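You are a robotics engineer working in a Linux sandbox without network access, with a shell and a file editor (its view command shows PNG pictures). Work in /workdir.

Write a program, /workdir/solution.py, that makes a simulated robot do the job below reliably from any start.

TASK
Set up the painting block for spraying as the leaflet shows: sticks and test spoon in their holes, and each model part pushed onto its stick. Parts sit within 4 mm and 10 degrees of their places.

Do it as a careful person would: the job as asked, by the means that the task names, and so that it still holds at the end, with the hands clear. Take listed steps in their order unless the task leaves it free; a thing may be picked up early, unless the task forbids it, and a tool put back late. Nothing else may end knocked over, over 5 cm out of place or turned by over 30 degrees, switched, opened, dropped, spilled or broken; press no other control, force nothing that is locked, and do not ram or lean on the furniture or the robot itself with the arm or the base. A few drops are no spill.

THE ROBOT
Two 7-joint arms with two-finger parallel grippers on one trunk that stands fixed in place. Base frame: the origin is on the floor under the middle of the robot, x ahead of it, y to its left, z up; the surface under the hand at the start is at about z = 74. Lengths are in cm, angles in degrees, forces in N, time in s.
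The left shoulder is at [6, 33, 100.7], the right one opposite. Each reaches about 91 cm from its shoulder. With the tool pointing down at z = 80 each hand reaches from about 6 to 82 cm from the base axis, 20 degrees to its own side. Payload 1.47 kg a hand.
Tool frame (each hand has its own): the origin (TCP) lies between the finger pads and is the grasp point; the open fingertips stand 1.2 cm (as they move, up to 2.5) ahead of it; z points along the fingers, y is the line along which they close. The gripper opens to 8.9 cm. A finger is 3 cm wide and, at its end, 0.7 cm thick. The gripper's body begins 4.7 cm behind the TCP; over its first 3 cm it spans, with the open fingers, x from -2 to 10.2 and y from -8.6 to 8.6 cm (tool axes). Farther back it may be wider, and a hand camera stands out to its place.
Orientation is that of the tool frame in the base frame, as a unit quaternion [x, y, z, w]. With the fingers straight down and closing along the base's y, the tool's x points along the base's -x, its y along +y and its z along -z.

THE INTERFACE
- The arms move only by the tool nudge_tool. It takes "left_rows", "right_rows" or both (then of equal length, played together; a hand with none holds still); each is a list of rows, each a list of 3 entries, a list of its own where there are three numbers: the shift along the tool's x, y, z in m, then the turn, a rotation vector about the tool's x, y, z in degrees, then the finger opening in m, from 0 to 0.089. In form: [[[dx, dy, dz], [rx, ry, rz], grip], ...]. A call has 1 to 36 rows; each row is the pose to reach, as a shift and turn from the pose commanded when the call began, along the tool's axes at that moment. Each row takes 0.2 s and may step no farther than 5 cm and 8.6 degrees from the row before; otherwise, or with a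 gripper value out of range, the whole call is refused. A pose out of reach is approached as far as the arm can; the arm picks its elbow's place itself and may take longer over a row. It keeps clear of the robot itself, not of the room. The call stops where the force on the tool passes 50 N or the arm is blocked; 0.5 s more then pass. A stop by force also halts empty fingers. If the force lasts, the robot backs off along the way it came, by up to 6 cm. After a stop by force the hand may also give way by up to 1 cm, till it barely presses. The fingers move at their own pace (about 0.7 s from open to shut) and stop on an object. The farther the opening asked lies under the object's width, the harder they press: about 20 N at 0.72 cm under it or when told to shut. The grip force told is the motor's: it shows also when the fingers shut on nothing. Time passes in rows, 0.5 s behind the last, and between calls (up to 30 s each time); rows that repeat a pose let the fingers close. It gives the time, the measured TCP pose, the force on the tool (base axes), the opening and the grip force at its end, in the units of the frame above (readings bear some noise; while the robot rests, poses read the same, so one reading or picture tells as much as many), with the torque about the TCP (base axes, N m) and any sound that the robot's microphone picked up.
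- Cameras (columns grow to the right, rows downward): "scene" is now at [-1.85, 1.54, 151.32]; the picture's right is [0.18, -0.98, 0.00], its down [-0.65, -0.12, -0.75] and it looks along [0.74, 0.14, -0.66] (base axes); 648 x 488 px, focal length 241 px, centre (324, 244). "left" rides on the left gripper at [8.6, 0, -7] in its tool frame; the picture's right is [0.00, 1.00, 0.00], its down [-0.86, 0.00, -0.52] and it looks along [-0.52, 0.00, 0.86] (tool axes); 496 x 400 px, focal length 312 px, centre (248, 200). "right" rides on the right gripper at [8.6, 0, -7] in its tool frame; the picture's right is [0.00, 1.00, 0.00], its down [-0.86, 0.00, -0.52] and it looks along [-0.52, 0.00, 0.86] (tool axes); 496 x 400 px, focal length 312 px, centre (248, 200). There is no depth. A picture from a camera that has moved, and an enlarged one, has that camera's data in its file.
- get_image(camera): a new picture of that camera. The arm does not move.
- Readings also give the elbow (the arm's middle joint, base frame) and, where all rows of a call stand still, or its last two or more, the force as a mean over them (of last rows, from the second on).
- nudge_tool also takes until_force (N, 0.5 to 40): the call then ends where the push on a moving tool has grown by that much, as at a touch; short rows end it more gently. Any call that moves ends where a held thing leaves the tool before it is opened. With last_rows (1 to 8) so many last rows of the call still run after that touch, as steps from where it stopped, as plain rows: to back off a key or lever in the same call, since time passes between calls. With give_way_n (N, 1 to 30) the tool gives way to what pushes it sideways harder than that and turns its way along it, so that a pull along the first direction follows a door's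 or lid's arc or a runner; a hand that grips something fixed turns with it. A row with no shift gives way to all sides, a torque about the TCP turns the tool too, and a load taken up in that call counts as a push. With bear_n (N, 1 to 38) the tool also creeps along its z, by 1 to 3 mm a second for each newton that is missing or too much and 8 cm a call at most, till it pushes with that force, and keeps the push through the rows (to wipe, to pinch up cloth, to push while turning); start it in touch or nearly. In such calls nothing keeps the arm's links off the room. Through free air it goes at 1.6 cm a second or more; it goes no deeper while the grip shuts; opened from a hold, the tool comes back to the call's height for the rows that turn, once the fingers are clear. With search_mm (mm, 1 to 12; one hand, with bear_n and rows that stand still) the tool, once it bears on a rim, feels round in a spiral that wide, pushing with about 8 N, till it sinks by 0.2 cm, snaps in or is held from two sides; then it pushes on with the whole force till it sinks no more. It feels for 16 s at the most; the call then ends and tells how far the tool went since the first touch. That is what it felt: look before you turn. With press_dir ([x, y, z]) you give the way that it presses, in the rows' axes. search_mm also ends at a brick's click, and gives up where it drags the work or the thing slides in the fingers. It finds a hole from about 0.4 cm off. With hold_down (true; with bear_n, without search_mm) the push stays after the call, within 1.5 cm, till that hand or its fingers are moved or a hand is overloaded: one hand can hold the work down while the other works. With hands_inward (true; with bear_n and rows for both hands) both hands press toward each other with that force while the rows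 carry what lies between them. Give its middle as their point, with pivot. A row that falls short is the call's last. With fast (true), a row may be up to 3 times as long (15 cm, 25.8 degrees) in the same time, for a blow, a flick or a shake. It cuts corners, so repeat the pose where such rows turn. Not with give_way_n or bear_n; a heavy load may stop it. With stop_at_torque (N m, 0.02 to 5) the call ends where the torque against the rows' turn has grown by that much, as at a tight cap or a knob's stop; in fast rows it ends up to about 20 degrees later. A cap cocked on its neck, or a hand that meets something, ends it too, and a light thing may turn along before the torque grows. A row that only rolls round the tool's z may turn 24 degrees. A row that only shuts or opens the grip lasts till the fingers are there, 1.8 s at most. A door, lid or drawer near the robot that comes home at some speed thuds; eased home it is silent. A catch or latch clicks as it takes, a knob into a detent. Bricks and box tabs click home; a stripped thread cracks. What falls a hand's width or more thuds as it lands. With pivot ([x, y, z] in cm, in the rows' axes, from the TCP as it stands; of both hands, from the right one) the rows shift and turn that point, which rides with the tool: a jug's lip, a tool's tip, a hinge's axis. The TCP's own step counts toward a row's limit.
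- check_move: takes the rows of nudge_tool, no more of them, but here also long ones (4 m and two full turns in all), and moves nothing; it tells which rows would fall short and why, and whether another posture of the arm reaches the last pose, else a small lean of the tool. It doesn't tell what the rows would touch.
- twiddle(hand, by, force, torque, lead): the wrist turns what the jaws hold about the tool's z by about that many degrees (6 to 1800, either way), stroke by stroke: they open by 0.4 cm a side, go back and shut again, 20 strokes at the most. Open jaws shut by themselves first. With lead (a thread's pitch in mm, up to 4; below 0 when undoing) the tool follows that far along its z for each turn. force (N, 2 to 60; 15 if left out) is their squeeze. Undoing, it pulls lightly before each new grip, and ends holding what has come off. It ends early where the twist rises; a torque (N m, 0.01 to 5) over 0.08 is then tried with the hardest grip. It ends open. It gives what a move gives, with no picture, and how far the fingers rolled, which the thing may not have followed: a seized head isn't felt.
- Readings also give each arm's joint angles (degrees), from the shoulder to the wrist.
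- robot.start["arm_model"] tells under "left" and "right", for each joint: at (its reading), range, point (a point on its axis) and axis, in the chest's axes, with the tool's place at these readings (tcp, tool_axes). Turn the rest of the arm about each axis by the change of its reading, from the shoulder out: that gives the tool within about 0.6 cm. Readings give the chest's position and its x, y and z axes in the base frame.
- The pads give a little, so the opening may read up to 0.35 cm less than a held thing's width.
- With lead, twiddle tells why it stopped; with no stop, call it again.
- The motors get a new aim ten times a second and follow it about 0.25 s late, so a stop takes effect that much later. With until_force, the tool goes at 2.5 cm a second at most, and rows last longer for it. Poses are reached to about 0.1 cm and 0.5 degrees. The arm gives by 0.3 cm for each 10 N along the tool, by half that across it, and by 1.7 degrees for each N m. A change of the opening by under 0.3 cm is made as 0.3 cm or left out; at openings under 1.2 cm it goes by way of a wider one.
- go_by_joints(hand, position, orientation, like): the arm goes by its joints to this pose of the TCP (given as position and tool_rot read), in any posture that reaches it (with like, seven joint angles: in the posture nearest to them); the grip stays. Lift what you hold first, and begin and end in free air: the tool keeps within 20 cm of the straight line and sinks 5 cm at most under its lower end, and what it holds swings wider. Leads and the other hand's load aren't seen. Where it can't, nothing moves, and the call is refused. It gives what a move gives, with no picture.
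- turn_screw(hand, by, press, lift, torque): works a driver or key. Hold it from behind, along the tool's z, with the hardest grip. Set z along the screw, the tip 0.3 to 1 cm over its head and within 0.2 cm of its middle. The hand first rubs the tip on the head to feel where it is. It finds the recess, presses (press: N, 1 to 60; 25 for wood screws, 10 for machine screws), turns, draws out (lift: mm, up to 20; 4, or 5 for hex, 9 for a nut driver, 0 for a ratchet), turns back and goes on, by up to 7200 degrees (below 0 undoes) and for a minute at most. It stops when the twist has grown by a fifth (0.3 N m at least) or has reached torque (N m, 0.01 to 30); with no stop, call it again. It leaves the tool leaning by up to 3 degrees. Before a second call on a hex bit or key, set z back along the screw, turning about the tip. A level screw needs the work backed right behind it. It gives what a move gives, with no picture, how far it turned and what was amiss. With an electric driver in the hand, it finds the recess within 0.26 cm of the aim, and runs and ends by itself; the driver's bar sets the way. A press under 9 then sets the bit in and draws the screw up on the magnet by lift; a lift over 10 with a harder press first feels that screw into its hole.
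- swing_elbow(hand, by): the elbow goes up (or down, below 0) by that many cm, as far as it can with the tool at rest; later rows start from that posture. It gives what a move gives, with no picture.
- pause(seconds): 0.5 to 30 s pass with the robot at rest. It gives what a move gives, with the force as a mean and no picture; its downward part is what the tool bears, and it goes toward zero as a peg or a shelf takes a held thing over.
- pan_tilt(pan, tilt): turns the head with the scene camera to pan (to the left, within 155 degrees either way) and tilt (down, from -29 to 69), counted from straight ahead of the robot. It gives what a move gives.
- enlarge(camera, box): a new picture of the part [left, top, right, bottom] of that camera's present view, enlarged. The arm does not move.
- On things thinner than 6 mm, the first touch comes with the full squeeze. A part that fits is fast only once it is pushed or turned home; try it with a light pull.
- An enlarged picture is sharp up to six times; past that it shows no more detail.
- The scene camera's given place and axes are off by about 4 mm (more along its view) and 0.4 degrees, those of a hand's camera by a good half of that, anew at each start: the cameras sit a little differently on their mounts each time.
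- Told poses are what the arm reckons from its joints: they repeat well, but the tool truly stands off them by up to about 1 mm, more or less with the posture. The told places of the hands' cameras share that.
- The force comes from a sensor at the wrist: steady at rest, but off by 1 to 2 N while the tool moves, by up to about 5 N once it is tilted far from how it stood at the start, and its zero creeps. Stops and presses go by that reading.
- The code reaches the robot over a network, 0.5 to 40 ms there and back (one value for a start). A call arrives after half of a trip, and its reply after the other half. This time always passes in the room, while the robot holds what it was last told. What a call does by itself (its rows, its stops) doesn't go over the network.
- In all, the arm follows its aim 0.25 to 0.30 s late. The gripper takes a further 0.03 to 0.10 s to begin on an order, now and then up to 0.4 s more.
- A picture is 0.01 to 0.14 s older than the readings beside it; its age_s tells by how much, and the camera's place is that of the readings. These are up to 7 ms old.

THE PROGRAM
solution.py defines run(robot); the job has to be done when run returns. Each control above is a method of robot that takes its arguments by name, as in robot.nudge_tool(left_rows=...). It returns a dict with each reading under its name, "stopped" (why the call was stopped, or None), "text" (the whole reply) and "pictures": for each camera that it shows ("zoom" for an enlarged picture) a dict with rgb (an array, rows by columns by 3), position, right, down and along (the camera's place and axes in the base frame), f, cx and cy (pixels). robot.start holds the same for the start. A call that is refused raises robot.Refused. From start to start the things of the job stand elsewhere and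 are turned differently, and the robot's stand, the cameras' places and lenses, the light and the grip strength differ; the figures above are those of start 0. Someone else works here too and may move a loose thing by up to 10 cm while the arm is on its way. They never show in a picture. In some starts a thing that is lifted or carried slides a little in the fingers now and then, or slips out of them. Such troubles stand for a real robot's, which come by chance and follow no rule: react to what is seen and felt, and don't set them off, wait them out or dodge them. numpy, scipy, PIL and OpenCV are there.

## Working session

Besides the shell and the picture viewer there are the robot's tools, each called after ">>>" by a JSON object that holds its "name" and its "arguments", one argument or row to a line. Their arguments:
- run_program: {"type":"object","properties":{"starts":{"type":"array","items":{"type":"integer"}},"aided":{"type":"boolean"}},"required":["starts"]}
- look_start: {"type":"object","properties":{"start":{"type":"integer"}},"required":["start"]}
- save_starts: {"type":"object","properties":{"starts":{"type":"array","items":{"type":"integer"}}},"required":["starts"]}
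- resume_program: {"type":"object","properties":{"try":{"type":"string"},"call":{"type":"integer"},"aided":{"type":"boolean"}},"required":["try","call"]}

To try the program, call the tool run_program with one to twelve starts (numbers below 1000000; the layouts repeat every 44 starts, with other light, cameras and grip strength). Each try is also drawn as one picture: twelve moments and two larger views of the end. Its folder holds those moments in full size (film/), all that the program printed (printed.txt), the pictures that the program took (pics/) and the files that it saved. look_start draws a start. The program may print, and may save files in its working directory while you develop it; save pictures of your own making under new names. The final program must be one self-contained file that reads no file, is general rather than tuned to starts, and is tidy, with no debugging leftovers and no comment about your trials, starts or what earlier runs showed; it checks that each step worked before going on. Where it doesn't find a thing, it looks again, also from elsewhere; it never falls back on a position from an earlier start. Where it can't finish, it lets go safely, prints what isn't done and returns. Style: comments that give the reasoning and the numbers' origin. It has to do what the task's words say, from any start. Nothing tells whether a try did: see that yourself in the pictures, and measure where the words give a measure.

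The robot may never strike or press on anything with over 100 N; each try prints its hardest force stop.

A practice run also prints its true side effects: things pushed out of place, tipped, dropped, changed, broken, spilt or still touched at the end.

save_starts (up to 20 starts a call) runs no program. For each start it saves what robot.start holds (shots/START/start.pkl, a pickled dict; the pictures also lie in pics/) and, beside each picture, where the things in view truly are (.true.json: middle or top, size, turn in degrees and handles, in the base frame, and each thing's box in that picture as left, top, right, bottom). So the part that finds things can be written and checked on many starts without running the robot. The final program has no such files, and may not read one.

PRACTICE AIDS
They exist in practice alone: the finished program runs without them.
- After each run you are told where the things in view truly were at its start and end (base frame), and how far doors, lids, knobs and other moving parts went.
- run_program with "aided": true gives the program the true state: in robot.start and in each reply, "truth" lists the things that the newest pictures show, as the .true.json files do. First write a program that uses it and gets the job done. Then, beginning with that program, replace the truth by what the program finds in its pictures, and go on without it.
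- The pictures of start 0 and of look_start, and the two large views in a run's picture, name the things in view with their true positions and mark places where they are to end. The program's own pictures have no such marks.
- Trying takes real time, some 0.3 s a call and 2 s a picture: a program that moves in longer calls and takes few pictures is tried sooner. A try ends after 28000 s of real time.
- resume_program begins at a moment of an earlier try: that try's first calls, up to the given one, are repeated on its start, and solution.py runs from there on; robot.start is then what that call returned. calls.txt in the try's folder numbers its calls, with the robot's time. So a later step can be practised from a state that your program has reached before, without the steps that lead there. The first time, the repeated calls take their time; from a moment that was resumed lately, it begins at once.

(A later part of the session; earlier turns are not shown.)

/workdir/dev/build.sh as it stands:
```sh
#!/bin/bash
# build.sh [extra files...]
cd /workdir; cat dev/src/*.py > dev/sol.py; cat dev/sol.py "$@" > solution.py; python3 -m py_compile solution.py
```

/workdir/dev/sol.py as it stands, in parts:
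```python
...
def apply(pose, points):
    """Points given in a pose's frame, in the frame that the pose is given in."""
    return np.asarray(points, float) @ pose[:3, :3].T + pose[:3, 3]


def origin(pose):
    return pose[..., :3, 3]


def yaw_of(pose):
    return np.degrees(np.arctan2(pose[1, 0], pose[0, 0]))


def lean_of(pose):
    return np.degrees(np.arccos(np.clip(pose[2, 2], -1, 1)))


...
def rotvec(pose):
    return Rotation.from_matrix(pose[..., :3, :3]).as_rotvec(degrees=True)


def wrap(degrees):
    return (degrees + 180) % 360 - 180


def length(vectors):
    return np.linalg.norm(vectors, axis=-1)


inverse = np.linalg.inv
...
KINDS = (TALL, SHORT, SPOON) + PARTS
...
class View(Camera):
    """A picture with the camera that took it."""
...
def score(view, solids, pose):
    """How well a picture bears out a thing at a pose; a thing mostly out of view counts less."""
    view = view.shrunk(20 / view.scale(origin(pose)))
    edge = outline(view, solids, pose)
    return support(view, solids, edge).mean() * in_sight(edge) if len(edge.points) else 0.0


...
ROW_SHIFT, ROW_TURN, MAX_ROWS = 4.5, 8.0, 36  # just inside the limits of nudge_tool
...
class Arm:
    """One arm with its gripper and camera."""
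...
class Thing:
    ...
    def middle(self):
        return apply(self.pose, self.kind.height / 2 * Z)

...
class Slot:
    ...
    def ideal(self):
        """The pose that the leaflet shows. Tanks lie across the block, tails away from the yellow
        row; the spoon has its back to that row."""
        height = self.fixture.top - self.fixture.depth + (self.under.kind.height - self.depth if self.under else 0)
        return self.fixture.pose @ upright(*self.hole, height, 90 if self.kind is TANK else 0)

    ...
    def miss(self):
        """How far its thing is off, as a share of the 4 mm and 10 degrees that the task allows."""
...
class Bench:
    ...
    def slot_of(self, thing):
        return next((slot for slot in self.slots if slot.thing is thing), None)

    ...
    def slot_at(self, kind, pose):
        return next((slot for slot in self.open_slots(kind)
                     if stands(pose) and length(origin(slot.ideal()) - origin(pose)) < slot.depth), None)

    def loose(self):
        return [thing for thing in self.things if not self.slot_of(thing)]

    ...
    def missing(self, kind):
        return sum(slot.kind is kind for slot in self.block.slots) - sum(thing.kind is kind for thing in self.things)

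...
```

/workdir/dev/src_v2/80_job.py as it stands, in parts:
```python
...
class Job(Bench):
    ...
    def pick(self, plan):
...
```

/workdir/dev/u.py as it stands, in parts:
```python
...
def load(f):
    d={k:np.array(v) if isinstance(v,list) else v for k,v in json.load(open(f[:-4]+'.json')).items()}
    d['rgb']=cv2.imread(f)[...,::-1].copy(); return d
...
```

```bash
cd /workdir/dev && cat src/80_job.py; cat wrap.py sm.sh lg.py t7.py tu.py u.py
```

```text
# ------------------------------------------------------------------- the job

AWKWARD = 9  # a plan that costs more leaves under 4 mm of room, or has the arm near a limit
DETOUR = 4  # what setting a thing down and taking it anew counts for
WELL_WITHIN = .75  # the share of the task's tolerance that may be used up; the rest is for measuring
# Where to try after meeting a rim: (toward the camera, sideways). Holes catch from 1.7 mm off.
PROBES = ((0, 0), (0, 0), (.2, 0), (-.2, 0), (0, .2), (0, -.2))


class Job(Bench):

    def __init__(self, robot):
        super().__init__(robot)
        self.upset = False  # whether something has gone wrong since the bench was last in order

    # Handling

    def grasp(self, plan):
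        arm, thing, kind, slot = plan.arm, plan.thing, plan.thing.kind, self.slot_of(plan.thing)
        tool = inverse(thing.pose) @ plan.pick

        def confirm(reach):
            self.locate(arm, thing, reach)
            if length(origin(thing.pose @ tool) - origin(plan.pick)) > 1:
                raise Trouble(f'the {kind.name} is not quite where it was')

        self.take_turn(arm)
        arm.opening = plan.opening
        self.go_over(arm, plan.pick, kind.solids, thing.pose, self.screens(thing))
        if slot:
            self.check_fixture(arm, slot.fixture)
        confirm(1.6)
        arm.reach(arm.overhead(thing.pose @ tool))
        overlap = apply(thing.pose, kind.points)[:, 2].max() - apply(plan.pick, arm.outer_points())[:, 2].min()
        arm.reach(shift((max(overlap, 2.2) + 1) * Z) @ thing.pose @ tool, 2.5)
        confirm(.6)
        target = thing.pose @ tool
        arm.line(target, .4, until_force=6)
        if length(origin(arm.pose) - origin(target)) > .35:
            arm.give_up(target, f'the fingers stopped short of the {kind.name}')
        arm.set_fingers(0)
        width = arm.width
        if abs(width - plan.hold.width) > PADS_GIVE:
            arm.set_fingers(plan.opening)
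            self.forget(thing)
            arm.give_up(target, f'the fingers closed to {width} cm instead of on the {kind.name}')
        arm.load, arm.hold, arm.grip = thing, plan.hold, inverse(arm.pose) @ thing.pose
        self.take_out(thing)

    def carry(self, plan):
        out = plan.thing.pose[:3, 2] if self.slot_of(plan.thing) else Z
        self.grasp(plan)
        plan.arm.reach(shift(STRAIGHT_LIFT * out) @ plan.arm.pose, 1.0)
        self.deliver(plan.arm, plan.place)

    def deliver(self, arm, place):
        slot = self.slot_at(arm.load.kind, place @ arm.grip)
        if slot:
            self.mount(arm, place, slot)
        else:
            self.set_down(arm, place)

    @staticmethod
    def aim(arm, place, goal, height=0.0):
        """The tool pose like `place` that has the held thing `height` over a goal pose."""
        spin = 0 if arm.load.kind.keyed else yaw_of(inverse(goal) @ place @ arm.grip)
        return shift(height * Z) @ goal @ turn(Z, spin) @ inverse(arm.grip)

    def mount(self, arm, place, slot):
        """Brings the held thing into its hole or onto its stick. Thing and target are measured
        by the same camera just before, so that its errors cancel."""
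        name, stick, across = arm.load.kind.name, slot.stick(), place[:3, 1] * [1, 1, 0]

        def tool(height):
            return self.aim(arm, place, slot.goal(), height)

        for forth, aside in PROBES:
            target = (stick.kind.solids, stick.pose) if stick else (slot.marks, slot.fixture.pose)
            self.go_over(arm, tool(0), *target, self.screens(stick))
            self.check_fixture(arm, slot.fixture)
            if stick:
                self.locate(arm, stick)
            from_above = self.check_grip(arm)
            if np.isinf(arm.effort(tool(0)[None], arm.hold.width + RELEASE_SLACK, self.obstacles(stick), 0)):
                raise Trouble(f'as the {name} now sits in the fingers, they have no room')
            arm.reach(arm.overhead(tool(0)))
            arm.reach(tool(slot.depth + 1), 2.0)
            if stick:
                self.locate(arm, stick)
            else:
                self.check_hole(arm, slot)
            self.check_grip(arm, from_above)
            probe = shift(forth * np.cross(Z, across) + aside * across)
            arm.reach(probe @ tool(slot.depth + .7), .3)
            arm.line(probe @ tool(-.8), .15, until_force=5)
            short = arm.pose[2, 3] - tool(0)[2, 3]
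            if short < slot.depth / 2:
                return self.seat(arm, slot, probe)
            # The rim's height is known, so the touch tells how low the thing hangs in the fingers.
            arm.grip = inverse(arm.pose) @ shift((slot.depth - short) * Z) @ arm.pose @ arm.grip
            arm.reach(shift(STRAIGHT_LIFT * Z) @ arm.pose, 1.0)
        arm.give_up(place, f'the {name} stops on the rim')

    def seat(self, arm, slot, probe=np.eye(4)):
        """Pushes the held thing home. A stick has so much play that its part can lean 4 mm off,
        but it stays upright if it is left so."""
        home = probe @ self.aim(arm, arm.pose, slot.ideal())
        arm.line(shift((arm.pose[2, 3] - home[2, 3]) * Z) @ home, .1, until_force=6)
        if arm.pose[2, 3] - home[2, 3] > .15:
            arm.line(shift(-.8 * Z) @ home, .15, until_force=9)
        slot.thing = arm.load
        self.check_release(arm, self.let_go(arm))

    def set_down(self, arm, place):
        """Lowers the held thing until it touches the table."""
        kind, goal = arm.load.kind, place @ arm.grip
        steady = kind in PARTS and stands(arm.load.pose) and stands(goal)
        arm.travel(arm.overhead(place), self.obstacles())
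        self.check_grip(arm)
        arm.reach(shift(3.5 * Z) @ goal @ inverse(arm.grip), 2.5)
        arm.line(shift(-.6 * Z) @ goal @ inverse(arm.grip), .25, until_force=4)
        thing = self.let_go(arm)
        if steady:
            thing.pose = upright(*origin(thing.pose)[:2], TABLE, yaw_of(thing.pose))
            self.check_release(arm, thing)
        else:
            self.forget(thing)
            self.examine(thing)

    @staticmethod
    def let_go(arm):
        thing, arm.load = arm.load, None
        thing.pose = arm.pose @ arm.grip
        arm.set_fingers(arm.hold.width + RELEASE_SLACK)
        arm.reach(shift(STRAIGHT_LIFT * Z) @ arm.pose, 1.0)
        return thing

    def check_release(self, arm, thing):
        self.go_over(arm, arm.pose, thing.kind.solids, thing.pose, self.screens(thing))
        self.locate(arm, thing)

    # Planning

    def cheapest(self, things, goals, limit=np.inf, onward=0, beneath=None):
        """The best plan to bring one of the things to one of the goal poses."""
        best = NO_PLAN
        for thing in things if len(goals) else ():
            plan, = plan_moves(self.arms, [thing], goals, self.obstacles(thing, beneath), min(limit, best.cost), onward)
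            best = plan if plan.arm else best
        return best

    def stopovers(self, thing, stance=np.eye(4)):
        """The thing as it could wait in a stance: on the mat or, if it can't stand alone, in a hole."""
        kind = thing.kind
        if kind in PARTS or not stands(stance):
            spots = self.free_spots(thing)
        else:
            spots = [origin(slot.ideal()) for slot in self.open_slots(kind)
                     if slot.fixture is self.stand or slot.kind is kind]
        yaws = range(0, 360, 360 if kind.on_end(stance) else 30)
        return [Thing(kind, upright(*spot, yaw) @ stance) for spot in spots for yaw in yaws]

    def plan_relay(self, things, goals, limit, stance=np.eye(4), beneath=None):
        """The first of two moves by way of a stopover, with the cost of both."""
        waits = self.stopovers(things[0], stance)
        seconds = waits and plan_moves(self.arms, waits, goals, self.obstacles(things[0], beneath), limit - DETOUR)
        seconds = [plan for plan in seconds if plan.arm]
        onward = [plan.cost + DETOUR for plan in seconds for _ in alike(plan.thing)]
        return self.cheapest(things, all_alike([plan.thing for plan in seconds]), limit, np.array(onward))

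    def plan_righting(self, thing):
        """The next move toward standing a fallen thing up. The hand can tip it by about 100 degrees
        at a time; a part that is let go with a small lean rights itself."""
        kind = thing.kind
        goals = all_alike(self.stopovers(thing))[::2]
        if kind in PARTS:
            goals = np.concatenate([goals @ turn(X if kind.keyed else Y, lean) for lean in (-14, 14)])
        plan = self.cheapest([thing], goals)
        for stance in () if plan.arm else kind.flat_stances[1:]:
            relay = self.plan_relay([thing], goals, plan.cost, stance)
            plan = relay if relay.arm else plan
        hemmed_in = all(length(spot - thing.bulk()) > 5 for spot in self.free_spots(thing))
        for stance in kind.flat_stances[1:] if hemmed_in else ():
            plan = plan if plan.arm else self.cheapest([thing], all_alike(self.stopovers(thing, stance)))
        return plan

    def plan_clearing(self, thing):
        """A move for a part that is on a fixture, or that the things on the block would later wall in."""
        if thing.pose[2, 3] < TABLE + 1:
            later, = plan_moves(self.arms, [thing], alike(thing), self.obstacles(thing) + self.obstacles_to_come())
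            if later.cost < AWKWARD or not self.cheapest([thing], alike(thing), later.cost - 5).arm:
                return NO_PLAN
        return self.cheapest([thing], all_alike(self.stopovers(thing)))

    # Steps

    def tidy(self):
        """Finds what is missing, stands up what has fallen, and moves what is in the way."""
        for _ in range(8):
            self.seek()
            plans = (self.plan_clearing(thing) if stands(thing.pose) else self.plan_righting(thing)
                     for thing in self.loose())
            plan = next((plan for plan in plans if plan.arm), None)
            if not plan:
                break
            self.carry(plan)

    def fill(self, slot):
        """Puts a thing into a slot, if there is one and a way for it."""
        if not self.unplaced(slot.kind):
            self.tidy()
        things, goals, stick = self.unplaced(slot.kind), alike(Thing(slot.kind, slot.goal())), slot.stick()
        if slot.thing or not things or (slot.under and not stick):
            return
        plan = self.cheapest(things, goals, beneath=stick)
        if plan.cost > AWKWARD:
            relay = self.plan_relay(things, goals, plan.cost, beneath=stick)
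            if relay.arm:
                self.carry(relay)
                plan = self.cheapest([relay.thing], goals, beneath=stick)
        if plan.arm:
            self.carry(plan)

    def finish(self, slot):
        """Fills a slot and, if need be, takes hold of its thing again to set it straight."""
        if not slot.thing:
            self.fill(slot)
        for _ in range(2):
            if WELL_WITHIN < slot.miss() < np.inf:
                plan = self.cheapest([slot.thing], alike(slot.thing), beneath=slot.stick())
                if plan.arm:
                    self.grasp(plan)
                    self.seat(plan.arm, slot)

    def put_away(self, arm):
        """Empties a hand at a stopover."""
        if arm.load and not arm.holds():
            self.forget(arm.load)
            arm.load = None
        for stance in arm.load.kind.flat_stances if arm.load else ():
            goals = all_alike(self.stopovers(arm.load, stance))
            cost, = tool_costs(arm, goals, arm.grip[None], arm.hold.width + RELEASE_SLACK, self.obstacles())
            if np.isfinite(cost).any():
                return self.deliver(arm, goals[cost.argmin()] @ inverse(arm.grip))
        if arm.load:
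            self.set_down(arm, shift(self.free_spots(arm.load)[0] - apply(arm.pose @ arm.grip, [0, 0, 0])) @ arm.pose)

    def persist(self, step, *arguments):
        """Tries a step a few times, putting the bench in order after each trouble."""
        for _ in range(4):
            try:
                if self.upset:
                    for arm in self.arms:
                        self.put_away(arm)
                    self.survey()
                    self.upset = False
                    self.tidy()
                return step(*arguments)
            except (Trouble, self.robot.Refused) as trouble:
                print(f'Trouble: {trouble}.')
                self.upset = True

    def work(self):
        self.prepare()
        self.persist(self.tidy)
        for _ in range(3):
            for slot in self.block.slots:
                self.persist(self.finish, slot)
            self.persist(self.inspect)
            if all(slot.miss() <= WELL_WITHIN for slot in self.block.slots):
                break
        self.persist(self.take_turn, None)


def run(robot):
    job = Job(robot)
    try:
        job.work()
    except (Trouble, robot.Refused) as trouble:
        print(f'Giving up: {trouble}.')
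    undone = [str(slot) for slot in job.block.slots if slot.miss() > 1]
    print('Not in place: ' + ', '.join(undone) + '.' if undone else 'Everything is in its place.')


# ======================= development wrapper
import pickle as _pk, time as _tm, traceback as _tb
np.set_printoptions(precision=2, suppress=True, linewidth=220)
_S = dict(n=0, pic=0, truth=[], t=0, log=[], view=None, all={})
_NAMES = {'tall stick': 'tall', 'short stick': 'short', 'test spoon': 'spoon', 'drop tank': 'tank', 'cowling': 'cowling', 'wheel': 'wheel', 'spinner': 'spinner'}
_print = print
def print(*a): _print('[%d %.0fs]' % (_S['n'], _S['t']), *a)
class _Spy:
    def __init__(s, r): s.r = r; s.start = r.start; s.Refused = r.Refused
    def __getattr__(s, name):
        def call(**kw):
            _S['n'] += 1
            try: r = getattr(s.r, name)(**kw)
            except s.r.Refused as e:
                print('REFUSED', name, e); raise
            if name in ('get_image', 'enlarge'): _S['pic'] += 1; _S['truth'] = r.get('truth') or []
            else:
                ex = [l for l in r['text'].split('\n') if l and not l.startswith(('left_', 'right_', 'time_s', 'chest', 'head pan', 'left joints', 'right joints'))]
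                h = 'left' if 'left_rows' in kw or kw.get('hand') == 'left' else 'right'
                _S['log'].append(dict(tag='move', n=_S['n'], name=name, h=h, kw=kw, r={k: v for k, v in r.items() if k.startswith(h) or k in ('stopped', 'time_s')}, ex=ex))
                ex = [l for l in ex if 'changed by as much' not in l]
                if ex: print('   >>', name, ' | '.join(ex)[:300], 'F', r.get(h + '_force'), 'w', r.get(h + '_gripper_width'))
            _S['t'] = r.get('time_s', _S['t'])
            return r
        return call
_take = take_picture
def take_picture(*a, **k):
    v = _take(*a, **k); v.index = _S['pic'] - 1; _S['view'] = v; return v
def _dump(v): return dict(index=v.index, pose=v.pose, f=v.f, centre=v.centre, hiding=[([s.points for s in S], p) for S, p in v.hiding])
def _true(kind, pose):
    c = apply(pose, {'cowling': 1.15, 'wheel': .75, 'drop tank': 1.1}.get(kind.name, kind.height / 2) * Z); ts = [t for t in _S['truth'] if _NAMES[kind.name] in t['name']]
    if not ts: return ''
    t = min(ts, key=lambda t: length(c - t['centre']))
    return 'err %s tilt %.1f/%s%s' % (c - t['centre'], lean_of(pose), t['tilt'], '' if not kind.keyed else ' yaw %.1f' % wrap(yaw_of(pose) - t['yaw']))
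_fit = fit
def fit(views, solids, pose, spread, frame=None, prior=None, reach=.3):
    out = _fit(views, solids, pose, spread, frame, prior, reach)
    who = _tb.extract_stack(limit=2)[0].name
    if who not in ('find_loose', 'best_fit', '<listcomp>') and hasattr(views[0], 'index'):
        _S['log'].append(dict(tag='fit', who=who, n=_S['n'], views=[_dump(v) for v in views], solids=[(s.points, s.tone) for s in solids], pose=pose, spread=spread, frame=frame, prior=prior, reach=reach, out=out, truth=_S['truth']))
    return out
_bf = best_fit
def best_fit(view, solids, prior, spread, frame, starts):
    out = _bf(view, solids, prior, spread, frame, starts)
    _S['log'].append(dict(tag='fit', who=_tb.extract_stack(limit=2)[0].name, n=_S['n'], views=[_dump(view)], solids=[(s.points, s.tone) for s in solids], pose=prior, spread=spread, frame=frame, prior=prior, starts=starts, out=out, truth=_S['truth']))
    return out
def _after(cls, name, say):
    f = getattr(cls, name)
    def g(self, *a, **k):
        old = {arm: arm.grip for arm in getattr(self, 'arms', [])}
        r = f(self, *a, **k); _S['old'] = old; say(self, r, *a); return r
    setattr(cls, name, g)
def _before(cls, name, say):
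    f = getattr(cls, name)
    def g(self, *a, **k):
        say(self, *a); return f(self, *a, **k)
    setattr(cls, name, g)
def _blk(j):
    ts = [t for t in _S['truth'] if t['name'] == 'painting block']
    return 'block %s %.2f' % (origin(j.block.pose), yaw_of(j.block.pose)) + (' true %s %s' % (ts[0]['centre'][:2], ts[0]['yaw']) if ts else '')
_after(Bench, 'calibrate', lambda j, r, arm: print('mount', arm.side, origin(arm.mount), rotvec(arm.mount), _blk(j)))
def _sv(j, r, *a):
    _S['job'] = j
    print('survey', [(t.kind.name[:5], *np.round(origin(t.pose)[:2], 1).tolist(), round(lean_of(t.pose))) for t in j.things if not j.slot_of(t)])
    print('TRUE', [(t['name'].split()[-1][:5], *t['centre'], t['tilt']) for t in _S['truth'] if t['centre'][2] < 78 or t['tilt'] > 8])
_after(Bench, 'survey', _sv)
_after(Bench, 'locate', lambda j, r, arm, th, *a: print('  locate', th.kind.name, '%.2f' % r, _true(th.kind, th.pose), *(('off', (origin(th.pose) - origin(j.slot_of(th).ideal())), '%.1f' % wrap(yaw_of(th.pose) - yaw_of(j.slot_of(th).ideal())) if th.kind.keyed else '') if j.slot_of(th) and (th.kind.socket or th.kind is SPOON) else ())))
def _sg(j, r, arm, *a):
    k = arm.load.kind; d = arm.grip @ inverse(_S['old'][arm]); print('  grip %.2f' % (r or 0), 'w', arm.width, 'd', apply(arm.grip, arm.hold.point) - apply(_S['old'][arm], arm.hold.point), rotvec(d), _true(k, arm.pose @ arm.grip))
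_after(Bench, 'check_grip', _sg)
_after(Bench, 'check_fixture', lambda j, r, arm, f: print('  fixture %.2f' % (r or 0), _blk(j) if f is j.block else ('stand %s %.2f' % (origin(f.pose), yaw_of(f.pose)))))
_after(Bench, 'check_hole', lambda j, r, arm, slot: print('  hole %.2f' % (r or 0), origin(slot.fixture.pose)))
_before(Job, 'carry', lambda j, plan, slot: print('PICK', plan.thing.kind.name, origin(plan.thing.pose), plan.arm.side, 'cost %.1f tilt %.0f w %.1f' % (plan.cost, np.degrees(np.arcsin(-plan.pick[2, 0])), plan.hold.width), '->', (slot.fixture.name, str(slot)) if slot else ('TABLE', origin(plan.place)), 'cpu %.0f' % _tm.process_time()))
_line = Arm.line
def _ln(self, target, pace=ROW_SHIFT, until_force=None):
    r = _line(self, target, pace, until_force)
    if until_force and (r or self.load): print('  touch', r, 'left', origin(self.pose) - origin(target), 'F', self.force, 'load z %.2f' % (self.pose @ self.grip)[2, 3] if self.load else '')
    return r
Arm.line = _ln
_run = run
def run(robot):
    t = _tm.time(); c = _tm.process_time()
    try: _run(_Spy(robot))
    except Exception: _print(_tb.format_exc())
    _pk.dump(_S['log'], open('log.pkl', 'wb'))
    _print(' ' * 5000 + '\n' + 'real %.0f cpu %.0f calls %d pics %d' % (_tm.time() - t, _tm.process_time() - c, _S['n'], _S['pic']))
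#!/bin/bash
# sm.sh run : troubles only
grep -vE '^\[[0-9]+ [0-9]+s\]   (locate|grip|fixture|hole|touch)|mount (right|left)|TRUE|^ *$' /workdir/runs/$1/printed.txt | grep -vE '>> nudge_tool (stopped: )?.*(touch|push).*F' | cut -c1-${2:-200}
from tu import *
_cache={}
def S(points,tone=None):
    k=(points.tobytes(),tone)
    if k not in _cache: _cache[k]=Solid(points,tone)
    return _cache[k]
class Run:
    def __init__(s,name):
        s.d=glob.glob(f'/workdir/runs/{name}')[0]; s.log=pickle.load(open(s.d+'/log.pkl','rb'))
        s.pics=sorted([f for f in glob.glob(s.d+'/pics/*.png') if '/000_' not in f],key=lambda f:int(f.split('/')[-1].split('_')[0]))
        s.fits=[e for e in s.log if e['tag']=='fit']; s.moves=[e for e in s.log if e['tag']=='move']
    def view(s,d):
        return View(cv2.imread(s.pics[d['index']])[...,::-1].copy(),d['pose'],d['f'],d['centre'],[([S(p) for p in P],pose) for P,pose in d['hiding']])
    def solids(s,e): return [S(*a) for a in e['solids']]
    def show(s,e,out=None):
        v=s.view(e['views'][0]); im=v.raw.copy()
        for col,pose in (((255,0,255),e['pose']),((0,255,0),e['out'] if out is None else out)):
            for p in outline(v,s.solids(e),pose).pixels: cv2.circle(im,(int(p[0]),int(p[1])),1,col,-1)
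        cv2.putText(im,'%d %s'%(e['n'],e['who']),(4,14),0,.5,(0,255,255),1); return im
if __name__=='__main__':
    ims=[]
    for a in sys.argv[1:]:
        if '_' in a: r=Run(a)
        else: ims+=[r.show(e) for e in r.fits if e['n']==int(a)][-1:]
    sheet(ims,4)
from tu import *
import json
class R: Refused=KeyError
def truth(s):
    out={}
    for f in glob.glob(f'../shots/{s}/pics/*.true.json'):
        j=json.load(open(f))
        for t in (j if isinstance(j,list) else j.get('things',[])): out[(t['name'],tuple(t['centre']))]=t
    o=[]
    for t in out.values():
        if all(length(np.array(t['centre'])-u['centre'])>1 for u in o): o.append(t)
    return o
class Dry(Job):
    def prepare(s): pass
    def seek(s): pass
    def inspect(s,*a): raise StopIteration
    def take_turn(s,arm):
        for a in s.arms: a.parked=a is not arm
    def carry(s,p):
        k=p.thing.kind; s.take_turn(p.arm); pose=p.place@inverse(p.pick)@p.thing.pose; s.take_out(p.thing); slot=s.slot_at(k,pose)
        s.out.append('%s%s%s:%.0f%s%.0f%s'%('' if slot in s.block.slots else 'RELAY-',k.name[:2],str(slot)[-1] if slot else '@%.0f'%lean_of(pose),p.cost,p.arm.side[0],np.degrees(np.arcsin(-p.pick[2,0])),'h%d'%[h is p.hold for h in k.holds].index(True) if p.hold is not k.holds[0] else ''))
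        p.thing.pose=upright(*origin(pose),yaw_of(pose)) if stands(pose) else pose
        if not stands(pose) and not k.keyed and not k.on_end(pose): p.thing.pose=pose @ turn(Z, np.degrees(np.arctan2(pose[2, 1], pose[2, 0])))
        if slot: slot.thing=p.thing
def make(s):
    r=R(); r.start=pickle.load(open(f'../shots/{s}/start.pkl','rb')); j=Dry(r); j.out=[]
    tr=truth(s); full=View.of(r.start['pictures']['scene']); j.mat=find_mat(full)
    tb=[x for x in tr if x['name']=='painting block']; st=[x for x in tr if 'stick' in x['name']]
    if j.mat is None or not tb: return None
    j.leaflet=find_leaflet(full,j.mat); j.block.move(upright(*tb[0]['centre'][:2],TABLE,tb[0]['yaw']))
    j.stand.move(upright(*np.mean([x['centre'][:2] for x in st],0),TABLE,st[0]['yaw']))
    j.things+=[Thing(KN[t['name']],upright(*t['centre'][:2],TABLE,t['yaw'])) for t in tr if t['name'] in KN and 'stick' not in t['name']]
    return j
if __name__=='__main__':
  for s in map(int,sys.argv[1:]):
    j=make(s); t0=time.time()
    try: j and j.work()
    except StopIteration: pass
    if j: print(s,*j.out,'t%.0f'%(time.time()-t0),flush=True)
from sol import *
from u import load, sheet
import pickle,time,sys,glob
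def draw(view,items,im=None,k=1,col=(0,255,0)):
    if im is None: im=cv2.resize(view.raw,None,fx=k,fy=k,interpolation=cv2.INTER_CUBIC)
    for solids,pose in items:
        for p in outline(view,solids,pose).pixels: im[int(p[1]*k),int(p[0]*k)]=col
    return im
KN={'primed drop tank':TANK,'round cowling':COWLING,'model wheel':WHEEL,'model spinner':SPINNER,'tall painting stick':TALL,'short painting stick':SHORT}
import json, glob, numpy as np, cv2, sys
np.set_printoptions(precision=2, suppress=True, linewidth=200)
def load(f):
    d={k:np.array(v) if isinstance(v,list) else v for k,v in json.load(open(f[:-4]+'.json')).items()}
    d['rgb']=cv2.imread(f)[...,::-1].copy(); return d
def proj(pic, P):
    d = np.asarray(P, float) - pic['position']
    z = d @ pic['along']
    return np.stack([pic['cx'] + pic['f'] * (d @ pic['right']) / z, pic['cy'] + pic['f'] * (d @ pic['down']) / z], -1)
def plane(pic,o,a,b,ar,br,res,grid=1):
    """a right, b up"""
    o,a,b=map(np.array,(o,a,b))
    A,Bv=np.meshgrid(np.arange(ar[0],ar[1],1/res),np.arange(br[1],br[0],-1/res))
    uv=proj(pic,o+A[...,None]*a+Bv[...,None]*b).astype(np.float32)
    im=cv2.remap(pic['rgb'],uv[...,0]-.5,uv[...,1]-.5,cv2.INTER_CUBIC)
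    if grid:
        g=im.copy()
        for x in np.arange(np.ceil(ar[0]/grid)*grid,ar[1],grid):
            u=int(round((x-ar[0])*res)); cv2.line(g,(u,0),(u,9999),(0,255,0),1)
        for y in np.arange(np.ceil(br[0]/grid)*grid,br[1],grid):
            v=int(round((br[1]-y)*res)); cv2.line(g,(0,v),(9999,v),(0,255,0),1)
        im=cv2.addWeighted(im,.75,g,.25,0)
        for x in np.arange(np.ceil(ar[0]/grid)*grid,ar[1],grid): cv2.putText(im,'%g'%x,(int((x-ar[0])*res)-4,10),0,.35,(255,255,0),1)
        for y in np.arange(np.ceil(br[0]/grid)*grid,br[1],grid): cv2.putText(im,'%g'%y,(0,int((br[1]-y)*res)+4),0,.35,(255,255,0),1)
    return im
def sheet(ims,cols,out='/tmp/m.png'):
    h=max(i.shape[0] for i in ims);w=max(i.shape[1] for i in ims)
    rows=(len(ims)+cols-1)//cols; M=np.zeros((h*rows,w*cols,3),np.uint8)
    for k,i in enumerate(ims): M[k//cols*h:k//cols*h+i.shape[0],k%cols*w:k%cols*w+i.shape[1]]=i
    cv2.imwrite(out,M[...,::-1])
```

View /workdir/start0/pics/000_scene.png

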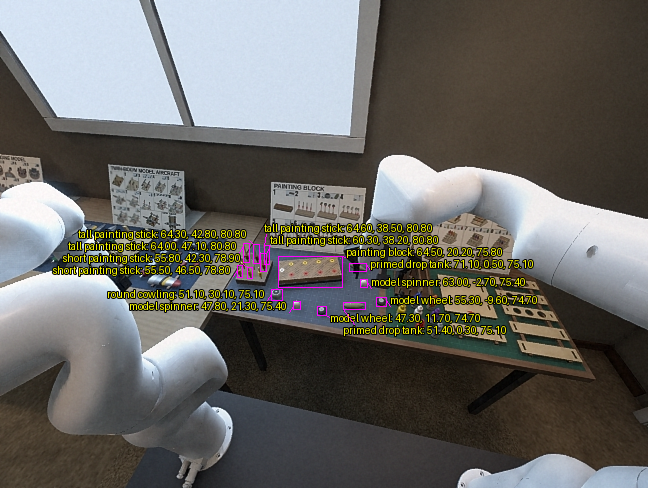

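```bash
cd /workdir/dev && cat > wrap.py <<'EOF'


# ======================= development wrapper
import pickle as _pk, time as _tm, traceback as _tb
np.set_printoptions(precision=2, suppress=True, linewidth=220)
_S = dict(n=0, pic=0, truth=[], t=0, log=[], view=None, all={})
_NAMES = {'tall stick': 'tall', 'short stick': 'short', 'test spoon': 'spoon', 'drop tank': 'tank', 'cowling': 'cowling', 'wheel': 'wheel', 'spinner': 'spinner'}
_print = print
def print(*a): _print('[%d %.0fs]' % (_S['n'], _S['t']), *a)
class _Spy:
    def __init__(s, r): s.r = r; s.start = r.start; s.Refused = r.Refused
    def __getattr__(s, name):
        def call(**kw):
            _S['n'] += 1
            try: r = getattr(s.r, name)(**kw)
            except s.r.Refused as e:
                print('REFUSED', name, e); raise
            if name in ('get_image', 'enlarge'): _S['pic'] += 1; _S['truth'] = r.get('truth') or []
            else:
                ex = [l for l in r['text'].split('\n') if l and not l.startswith(('left_', 'right_', 'time_s', 'chest', 'head pan', 'left joints', 'right joints'))]
                h = 'left' if 'left_rows' in kw or kw.get('hand') == 'left' else 'right'
                _S['log'].append(dict(tag='move', n=_S['n'], name=name, h=h, kw=kw, r={k: v for k, v in r.items() if k.startswith(h) or k in ('stopped', 'time_s')}, ex=ex))
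                ex = [l for l in ex if 'changed by as much' not in l]
                if ex: print('   >>', name, ' | '.join(ex)[:300], 'F', r.get(h + '_force'), 'w', r.get(h + '_gripper_width'))
            _S['t'] = r.get('time_s', _S['t'])
            return r
        return call
_take = take_picture
def take_picture(*a, **k):
    v = _take(*a, **k); v.index = _S['pic'] - 1; _S['view'] = v
    _S['log'].append(dict(tag='pic', n=_S['n'], view=_dump(v), truth=_S['truth'])); return v
_mv = View.moved
def _moved(self, change):
    v = _mv(self, change); v.index = self.index; return v
View.moved = _moved
def _dump(v): return dict(index=v.index, pose=v.pose, f=v.f, centre=v.centre, hiding=[([s.points for s in S], p) for S, p in v.hiding])
def _true(kind, pose):
    c = apply(pose, {'cowling': 1.15, 'wheel': .75, 'drop tank': 1.1}.get(kind.name, kind.height / 2) * Z); ts = [t for t in _S['truth'] if _NAMES[kind.name] in t['name']]
    if not ts: return ''
    t = min(ts, key=lambda t: length(c - t['centre']))
    return 'err %s tilt %.1f/%s%s' % (c - t['centre'], lean_of(pose), t['tilt'], '' if not kind.keyed else ' yaw %.1f' % wrap(yaw_of(pose) - t['yaw']))
_fit = fit
def fit(views, solids, pose, spread, frame=None, prior=None, reach=.3):
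    out = _fit(views, solids, pose, spread, frame, prior, reach)
    who = _tb.extract_stack(limit=2)[0].name
    if who not in ('find_loose', 'best_fit', 'find_fallen', '<listcomp>') and hasattr(views[0], 'index'):
        _S['sc'] = score(views[0], solids, out)
        _S['log'].append(dict(tag='fit', who=who, n=_S['n'], views=[_dump(v) for v in views], solids=[(s.points, s.tone) for s in solids], pose=pose, spread=spread, frame=frame, prior=prior, reach=reach, out=out, truth=_S['truth']))
    return out
_bf = best_fit
def best_fit(views, solids, prior, spread, frame, starts):
    out = _bf(views, solids, prior, spread, frame, starts)
    _S['sc'] = score(views[0], solids, out)
    _S['log'].append(dict(tag='fit', who=_tb.extract_stack(limit=2)[0].name, n=_S['n'], views=[_dump(v) for v in views], solids=[(s.points, s.tone) for s in solids], pose=prior, spread=spread, frame=frame, prior=prior, starts=starts, out=out, truth=_S['truth']))
    return out
_ff = find_fallen
def find_fallen(views, kind, point):
    out = _ff(views, kind, point)
    print('EXAMINE', kind.name, point, '->', origin(out), ['%.2f' % score(v, kind.solids, out) for v in views], _true(kind, out))
    _S['log'].append(dict(tag='fit', who='fallen', kind=kind.name, point=point, n=_S['n'], views=[_dump(v) for v in views], solids=[(s.points, s.tone) for s in kind.solids], pose=out, out=out, truth=_S['truth']))
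    return out
def _after(cls, name, say):
    f = getattr(cls, name)
    def g(self, *a, **k):
        old = {arm: arm.grip for arm in getattr(self, 'arms', [])}
        r = f(self, *a, **k); _S['old'] = old; say(self, r, *a); return r
    setattr(cls, name, g)
def _before(cls, name, say):
    f = getattr(cls, name)
    def g(self, *a, **k):
        say(self, *a); return f(self, *a, **k)
    setattr(cls, name, g)
def _blk(j):
    ts = [t for t in _S['truth'] if t['name'] == 'painting block']
    return 'block %s %.2f' % (origin(j.block.pose), yaw_of(j.block.pose)) + (' true %s %s' % (ts[0]['centre'][:2], ts[0]['yaw']) if ts else '')
_after(Bench, 'calibrate', lambda j, r, arm: print('mount', arm.side, origin(arm.mount), rotvec(arm.mount), _blk(j)))
def _state(j):
    _S['log'].append(dict(tag='state', n=_S['n'], mat=j.mat, leaflet=j.leaflet, head=j.head_mount, fixtures=[f.pose for f in j.fixtures], mounts=[a.mount for a in j.arms], parked=[a.parked for a in j.arms],
        things=[(t.kind.name, t.pose, j.slots.index(j.slot_of(t)) if j.slot_of(t) else None) for t in j.things]))
def _sv(j, r, *a):
    _S['job'] = j; _state(j)
    print('survey', [(t.kind.name[:5], *np.round(origin(t.pose)[:2], 1).tolist(), round(lean_of(t.pose))) for t in j.loose()])
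    print('TRUE', [(t['name'].split()[-1][:5], *t['centre'], t['tilt']) for t in _S['truth'] if t['centre'][2] < 78 or t['tilt'] > 8])
_after(Bench, 'survey', _sv)
_after(Bench, 'prepare', _sv)
def _ms(j, r, views, th, *a):
    s = j.slot_of(th)
    print('  locate' if len(views) == 1 else '  inspect', th.kind.name, r, '%.2f' % _S['sc'], _true(th.kind, th.pose),
          *(('off', th.middle() - Thing(th.kind, s.ideal()).middle(), '%.1f' % wrap(yaw_of(th.pose) - yaw_of(s.ideal())) if th.kind.keyed else '', 'miss %.2f' % s.miss()) if s and s.fixture is j.block else ()))
_after(Bench, 'measure', _ms)
def _sg(j, r, arm, *a):
    k = arm.load.kind; d = arm.grip @ inverse(_S['old'][arm]); print('  grip %.2f' % _S['sc'], 'w', arm.width, 'd', apply(arm.grip, arm.hold.point) - apply(_S['old'][arm], arm.hold.point), rotvec(d), _true(k, arm.pose @ arm.grip))
_after(Bench, 'check_grip', _sg)
_after(Bench, 'check_fixture', lambda j, r, arm, f: print('  fixture %.2f' % _S['sc'], _blk(j) if f is j.block else ('stand %s %.2f' % (origin(f.pose), yaw_of(f.pose)))))
_after(Bench, 'check_hole', lambda j, r, arm, slot: print('  hole %.2f' % _S['sc'], origin(slot.fixture.pose)))
def _pick(j, plan):
    _state(j)
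    goal = plan.place @ inverse(plan.pick) @ plan.thing.pose; slot = j.slot_at(plan.thing.kind, goal)
    print('PICK', plan.thing.kind.name, origin(plan.thing.pose), 'lean %.0f' % lean_of(plan.thing.pose), plan.arm.side, 'cost %.1f tilt %.0f w %.1f' % (plan.cost, np.degrees(np.arcsin(-plan.pick[2, 0])), plan.hold.width), '->', (slot.fixture.name, str(slot)) if slot else ('TABLE', origin(goal), round(lean_of(goal))), 'cpu %.0f' % _tm.process_time())
_before(Job, 'grasp', _pick)
_before(Bench, 'seek', lambda j: [print('SEEK', k.name) for k in KINDS if j.missing(k)])
_line = Arm.line
def _ln(self, target, pace=ROW_SHIFT, until_force=None):
    r = _line(self, target, pace, until_force)
    if until_force and (r or self.load): print('  touch', r, 'left', origin(self.pose) - origin(target), 'F', self.force, 'load z %.2f' % (self.pose @ self.grip)[2, 3] if self.load else '')
    return r
Arm.line = _ln
_run = run
def run(robot):
    t = _tm.time(); c = _tm.process_time()
    try: _run(_Spy(robot))
    except Exception: _print(_tb.format_exc())
    _pk.dump(_S['log'], open('log.pkl', 'wb'))
    _print(' ' * 5000 + '\n' + 'real %.0f cpu %.0f calls %d pics %d' % (_tm.time() - t, _tm.process_time() - c, _S['n'], _S['pic']))
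EOF
./build.sh dev/wrap.py && cd .. && python3 -c "import solution" && df -h /workdir | tail -1 && du -sh runs && ls runs; cat runs/017_start7/printed.txt | tail -3 | cut -c1-300; ls runs/017_start7; python3 -m pyflakes dev/sol.py 2>&1 | head
```

```text
/dev/vda        252G  2.3G   79G   3% /
746M	runs
002_start1
003_start5
004_start5
005_start2
006_start2
007_start2
008_start2
009_start2
010_start2
011_start0
011_start1
011_start10
011_start11
011_start13
011_start3
011_start6
011_start7
012_start12
012_start4
013_start12
014_start12
015_start12
016_start12
017_start1
017_start10
017_start11
017_start15
017_start19
017_start6
017_start7
017_start8
[580 1119s]   locate spinner 0.83 err [-0.12 -0.03 -0.07] tilt 0.7/1 off [0.08 0.03 0.04] 
                                                                                                                                                                                                                                                                                                            
real 1924 cpu 310 calls 582 pics 183
calls.txt
film
film.png
log.pkl
pics
printed.txt
solution.py
python3.13: No module named pyflakes
```

>>> {"name": "run_program", "arguments": {
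  "starts": [1,8,10,19],
  "aided": true
}}

```text
start 1: the program ran to its end; ended at 1190 s after 576 calls; force stops 0; side effects: none; picture: runs/018_start1/film.png
truly, at the start (base frame, cm): painting block middle [63.6, 11.0, 75.8], turned -167.0 degrees; short painting stick middle [44.8, 40.6, 78.8], turned -81.0 degrees; model wheel middle [51.0, 24.2, 74.7], turned 49.0 degrees; short painting stick middle [45.4, 36.4, 78.9], turned -81.0 degrees; model spinner middle [45.6, 6.0, 75.4], turned -84.0 degrees; short painting stick middle [46.1, 32.2, 78.9], turned -81.0 degrees; model wheel middle [45.4, -12.4, 74.7], turned -25.0 degrees; short painting stick middle [49.0, 41.3, 78.9], turned -81.0 degrees; model spinner middle [51.7, -1.4, 75.4], turned 141.0 degrees; tall painting stick middle [50.3, 32.7, 80.8], turned -81.0 degrees; primed drop tank middle [81.0, -13.1, 75.1], turned -95.0 degrees; tall painting stick middle [53.3, 41.8, 80.8], turned -81.0 degrees; round cowling middle [70.6, -4.2, 75.1], turned 52.0 degrees; tall painting stick middle [53.9, 37.6, 80.8], turned -81.0 degrees; primed drop tank middle [71.8, -12.3, 75.1], turned -41.0 degrees; tall painting stick middle [54.5, 33.3, 80.8], turned -81.0 degrees
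truly, at the end (base frame, cm): painting block middle [63.6, 11.0, 75.8], turned -167.0 degrees; short painting stick middle [55.7, 12.2, 79.1], turned -75.0 degrees; model wheel middle [72.5, 16.2, 82.8], turned 83.0 degrees; short painting stick middle [67.0, 14.8, 79.0], turned -74.0 degrees; model spinner middle [67.0, 14.8, 83.2], turned 148.0 degrees; short painting stick middle [72.6, 16.2, 79.0], turned 137.0 degrees; model wheel middle [61.5, 13.6, 82.8], turned 33.0 degrees; short painting stick middle [61.4, 13.6, 79.0], turned 46.0 degrees; model spinner middle [61.3, -6.3, 75.1], turned -89.0 degrees; tall painting stick middle [57.1, 6.6, 81.0], turned -166.0 degrees; primed drop tank middle [62.6, 8.0, 86.9], turned -78.0 degrees; tall painting stick middle [74.0, 10.4, 81.0], turned 149.0 degrees; round cowling middle [57.1, 6.7, 86.9], turned 59.0 degrees; tall painting stick middle [68.4, 9.1, 81.0], turned -168.0 degrees; primed drop tank middle [74.0, 10.4, 86.9], turned -77.0 degrees; tall painting stick middle [62.6, 7.9, 81.0], turned -60.0 degrees
                                                                                                                                                                                                                                                                                                                                                                                                                                                                                                                                                                                                                                                                                                                                                                                                                                                                                                                                                                                                                                                                                                                                                                                                                                                                                                                                                            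                                                                                                                                                                                                                                                                                                                                                                                                                                                                                                                                                                                                                                                                                                                                                                                                                                                                                                                                                                                                                                                                                                                                                                                                  
real 2211 cpu 599 calls 576 pics 184

start 8: the program ran to its end; ended at 1110 s after 566 calls; force stops 0; side effects: none; picture: runs/018_start8/film.png
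truly, at the start (base frame, cm): painting block middle [70.6, 1.5, 75.8], turned 93.0 degrees; short painting stick middle [60.5, 30.5, 78.8], turned -102.0 degrees; model wheel middle [42.7, 5.7, 74.7], turned 17.0 degrees; short painting stick middle [59.6, 26.3, 78.9], turned -102.0 degrees; model spinner middle [53.3, 20.9, 75.4], turned 165.0 degrees; short painting stick middle [58.8, 22.1, 78.9], turned -102.0 degrees; model wheel middle [62.7, -17.3, 74.7], turned -37.0 degrees; short painting stick middle [64.7, 29.6, 78.9], turned -102.0 degrees; model spinner middle [46.1, 26.0, 75.4], turned -167.0 degrees; tall painting stick middle [62.9, 21.1, 80.8], turned -102.0 degrees; primed drop tank middle [82.3, -22.7, 75.1], turned 137.0 degrees; tall painting stick middle [68.9, 28.7, 80.8], turned -102.0 degrees; round cowling middle [57.0, 13.0, 75.1], turned -106.0 degrees; tall painting stick middle [68.0, 24.5, 80.8], turned -102.0 degrees; primed drop tank middle [51.9, -2.2, 75.1], turned 123.0 degrees; tall painting stick middle [67.1, 20.2, 80.8], turned -102.0 degrees
truly, at the end (base frame, cm): painting block middle [70.6, 1.5, 75.8], turned 93.0 degrees; short painting stick middle [73.1, 9.1, 79.0], turned -164.0 degrees; model wheel middle [74.0, -8.2, 82.8], turned 61.0 degrees; short painting stick middle [73.9, -2.6, 79.0], turned -38.0 degrees; model spinner middle [73.0, 9.1, 83.2], turned 168.0 degrees; short painting stick middle [74.1, -8.3, 79.0], turned -145.0 degrees; model wheel middle [73.3, 3.2, 82.8], turned -136.0 degrees; short painting stick middle [73.4, 3.2, 79.0], turned -38.0 degrees; model spinner middle [74.0, -2.7, 83.2], turned -164.0 degrees; tall painting stick middle [67.0, 8.7, 81.0], turned 93.0 degrees; primed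 drop tank middle [67.6, 2.8, 86.9], turned -177.0 degrees; tall painting stick middle [68.3, -8.7, 81.0], turned 142.0 degrees; round cowling middle [67.6, -2.9, 86.9], turned -38.0 degrees; tall painting stick middle [67.7, -2.9, 81.0], turned -46.0 degrees; primed drop tank middle [68.3, -8.6, 86.9], turned -177.0 degrees; tall painting stick middle [67.6, 2.9, 81.0], turned -156.0 degrees
                                                                                                                                                                                                                                                                                                                                                                                                                                                                                                                                                                                                                                                                                                                                                                                                                                                                                                                                                                                                                                                                                                                                                                                                                                                                                                                                                                                                                                                                                                                                                                                                                                                                                                                                                                                                                                                                                                                                                                                                                                                                                    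                                                                                                                                                                                                                                                                                                                                                                                                                                                                          
real 1913 cpu 385 calls 566 pics 172

start 10: the program ran to its end; ended at 1273 s after 650 calls; force stops 0; side effects: none; picture: runs/018_start10/film.png
truly, at the start (base frame, cm): painting block middle [68.5, 0.6, 75.8], turned -85.0 degrees; short painting stick middle [59.3, 28.0, 78.8], turned -91.0 degrees; model wheel middle [51.2, -12.7, 74.7], turned 5.0 degrees; short painting stick middle [59.3, 23.7, 78.9], turned -91.0 degrees; model spinner middle [68.0, -17.0, 75.4], turned -88.0 degrees; short painting stick middle [59.2, 19.4, 78.9], turned -91.0 degrees; model wheel middle [54.6, -2.8, 74.7], turned -56.0 degrees; short painting stick middle [63.6, 28.0, 78.9], turned -91.0 degrees; model spinner middle [53.1, 2.7, 75.4], turned -89.0 degrees; tall painting stick middle [63.5, 19.3, 80.8], turned -91.0 degrees; primed drop tank middle [80.8, -7.3, 75.1], turned 80.0 degrees; tall painting stick middle [67.9, 27.8, 80.8], turned -91.0 degrees; round cowling middle [60.3, -21.5, 75.1], turned -35.0 degrees; tall painting stick middle [67.8, 23.5, 80.8], turned -91.0 degrees; primed drop tank middle [78.7, -22.3, 75.1], turned -149.0 degrees; tall painting stick middle [67.8, 19.2, 80.8], turned -91.0 degrees
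truly, at the end (base frame, cm): painting block middle [68.5, 0.6, 75.8], turned -85.0 degrees; short painting stick middle [65.6, -1.3, 79.0], turned -36.0 degrees; model wheel middle [65.5, -1.3, 82.8], turned 156.0 degrees; short painting stick middle [65.1, 4.5, 79.0], turned 16.0 degrees; model spinner middle [66.0, -7.1, 83.2], turned -150.0 degrees; short painting stick middle [64.6, 10.4, 79.0], turned -117.0 degrees; model wheel middle [64.5, 10.4, 82.8], turned 49.0 degrees; short painting stick middle [66.1, -7.1, 79.0], turned 43.0 degrees; model spinner middle [65.1, 4.4, 83.2], turned 43.0 degrees; tall painting stick middle [72.1, -6.6, 81.0], turned -36.0 degrees; primed drop tank middle [70.5, 11.1, 86.9], turned 5.0 degrees; tall painting stick middle [71.5, -0.8, 81.0], turned 138.0 degrees; round cowling middle [71.0, 5.0, 86.9], turned -67.0 degrees; tall painting stick middle [70.5, 11.0, 81.0], turned 107.0 degrees; primed drop tank middle [71.4, -0.8, 86.9], turned 5.0 degrees; tall painting stick middle [71.1, 5.1, 81.0], turned -133.0 degrees
                                                                                                                                                                                                                                                                                                                                                                                                                                                                                                                                                                                                                                                                                                                                                                                                                                                                                                                                                                                                                                                                                                                                                                                                                                                                                                                                                                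                                                                                                                                                                                                                                                                                                                                                                                                                                                                                                                                                                                                                                                                                                                                                                                                                                                                                                                                                                                                                                                                                                                                                                                              
real 2105 cpu 393 calls 650 pics 199

start 19: the program ran to its end; ended at 1028 s after 518 calls; force stops 0; side effects: none; picture: runs/018_start19/film.png
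truly, at the start (base frame, cm): painting block middle [61.0, 7.3, 75.8], turned -101.0 degrees; short painting stick middle [51.0, 37.1, 78.8], turned -90.0 degrees; model wheel middle [44.9, 17.3, 74.7], turned 135.0 degrees; short painting stick middle [50.9, 32.8, 78.9], turned -90.0 degrees; model spinner middle [75.3, 16.2, 75.4], turned 76.0 degrees; short painting stick middle [50.9, 28.5, 78.9], turned -90.0 degrees; model wheel middle [61.3, -18.0, 74.7], turned -176.0 degrees; short painting stick middle [55.3, 37.1, 78.9], turned -90.0 degrees; model spinner middle [45.9, -8.4, 75.4], turned 173.0 degrees; tall painting stick middle [55.2, 28.4, 80.8], turned -90.0 degrees; primed drop tank middle [68.5, -16.6, 75.1], turned 82.0 degrees; tall painting stick middle [59.5, 37.0, 80.8], turned -90.0 degrees; round cowling middle [46.4, 1.6, 75.1], turned -107.0 degrees; tall painting stick middle [59.5, 32.7, 80.8], turned -90.0 degrees; primed drop tank middle [74.1, 0.2, 75.1], turned -54.0 degrees; tall painting stick middle [59.5, 28.4, 80.8], turned -90.0 degrees
truly, at the end (base frame, cm): painting block middle [61.0, 7.3, 75.8], turned -101.0 degrees; short painting stick middle [57.6, 6.4, 79.0], turned -101.0 degrees; model wheel middle [59.9, 17.7, 82.8], turned 64.0 degrees; short painting stick middle [58.8, 12.1, 79.0], turned 10.0 degrees; model spinner middle [56.5, 0.8, 83.2], turned -65.0 degrees; short painting stick middle [59.9, 17.7, 79.0], turned -143.0 degrees; model wheel middle [57.6, 6.4, 82.8], turned -168.0 degrees; short painting stick middle [56.5, 0.7, 79.0], turned 169.0 degrees; model spinner middle [58.7, 12.1, 83.2], turned -19.0 degrees; tall painting stick middle [63.5, 5.1, 81.0], turned -102.0 degrees; primed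 drop tank middle [68.5, -16.6, 75.1], turned 82.0 degrees; tall painting stick middle [62.5, -0.6, 81.0], turned 7.0 degrees; round cowling middle [64.6, 11.0, 86.9], turned 114.0 degrees; tall painting stick middle [65.7, 16.5, 81.0], turned -101.0 degrees; primed drop tank middle [65.7, 16.5, 86.9], turned -12.0 degrees; tall painting stick middle [64.7, 10.9, 81.0], turned 8.0 degrees
                                                                                                                                                                                                                                                                                                                                                                                                                                                                                                                                                                                                                                                                                                                                                                                                                                                                                                                                                                                                                                                                                                                                                                                                                                                                                                                                                                                                                                                                                                                                                                                                                                                                                                                                                                                                                                                                                                                                                                                                                                                                                        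                                                                                                                                                                                                                                                                                                                                                                                                                                                                      
real 1769 cpu 353 calls 518 pics 159
```

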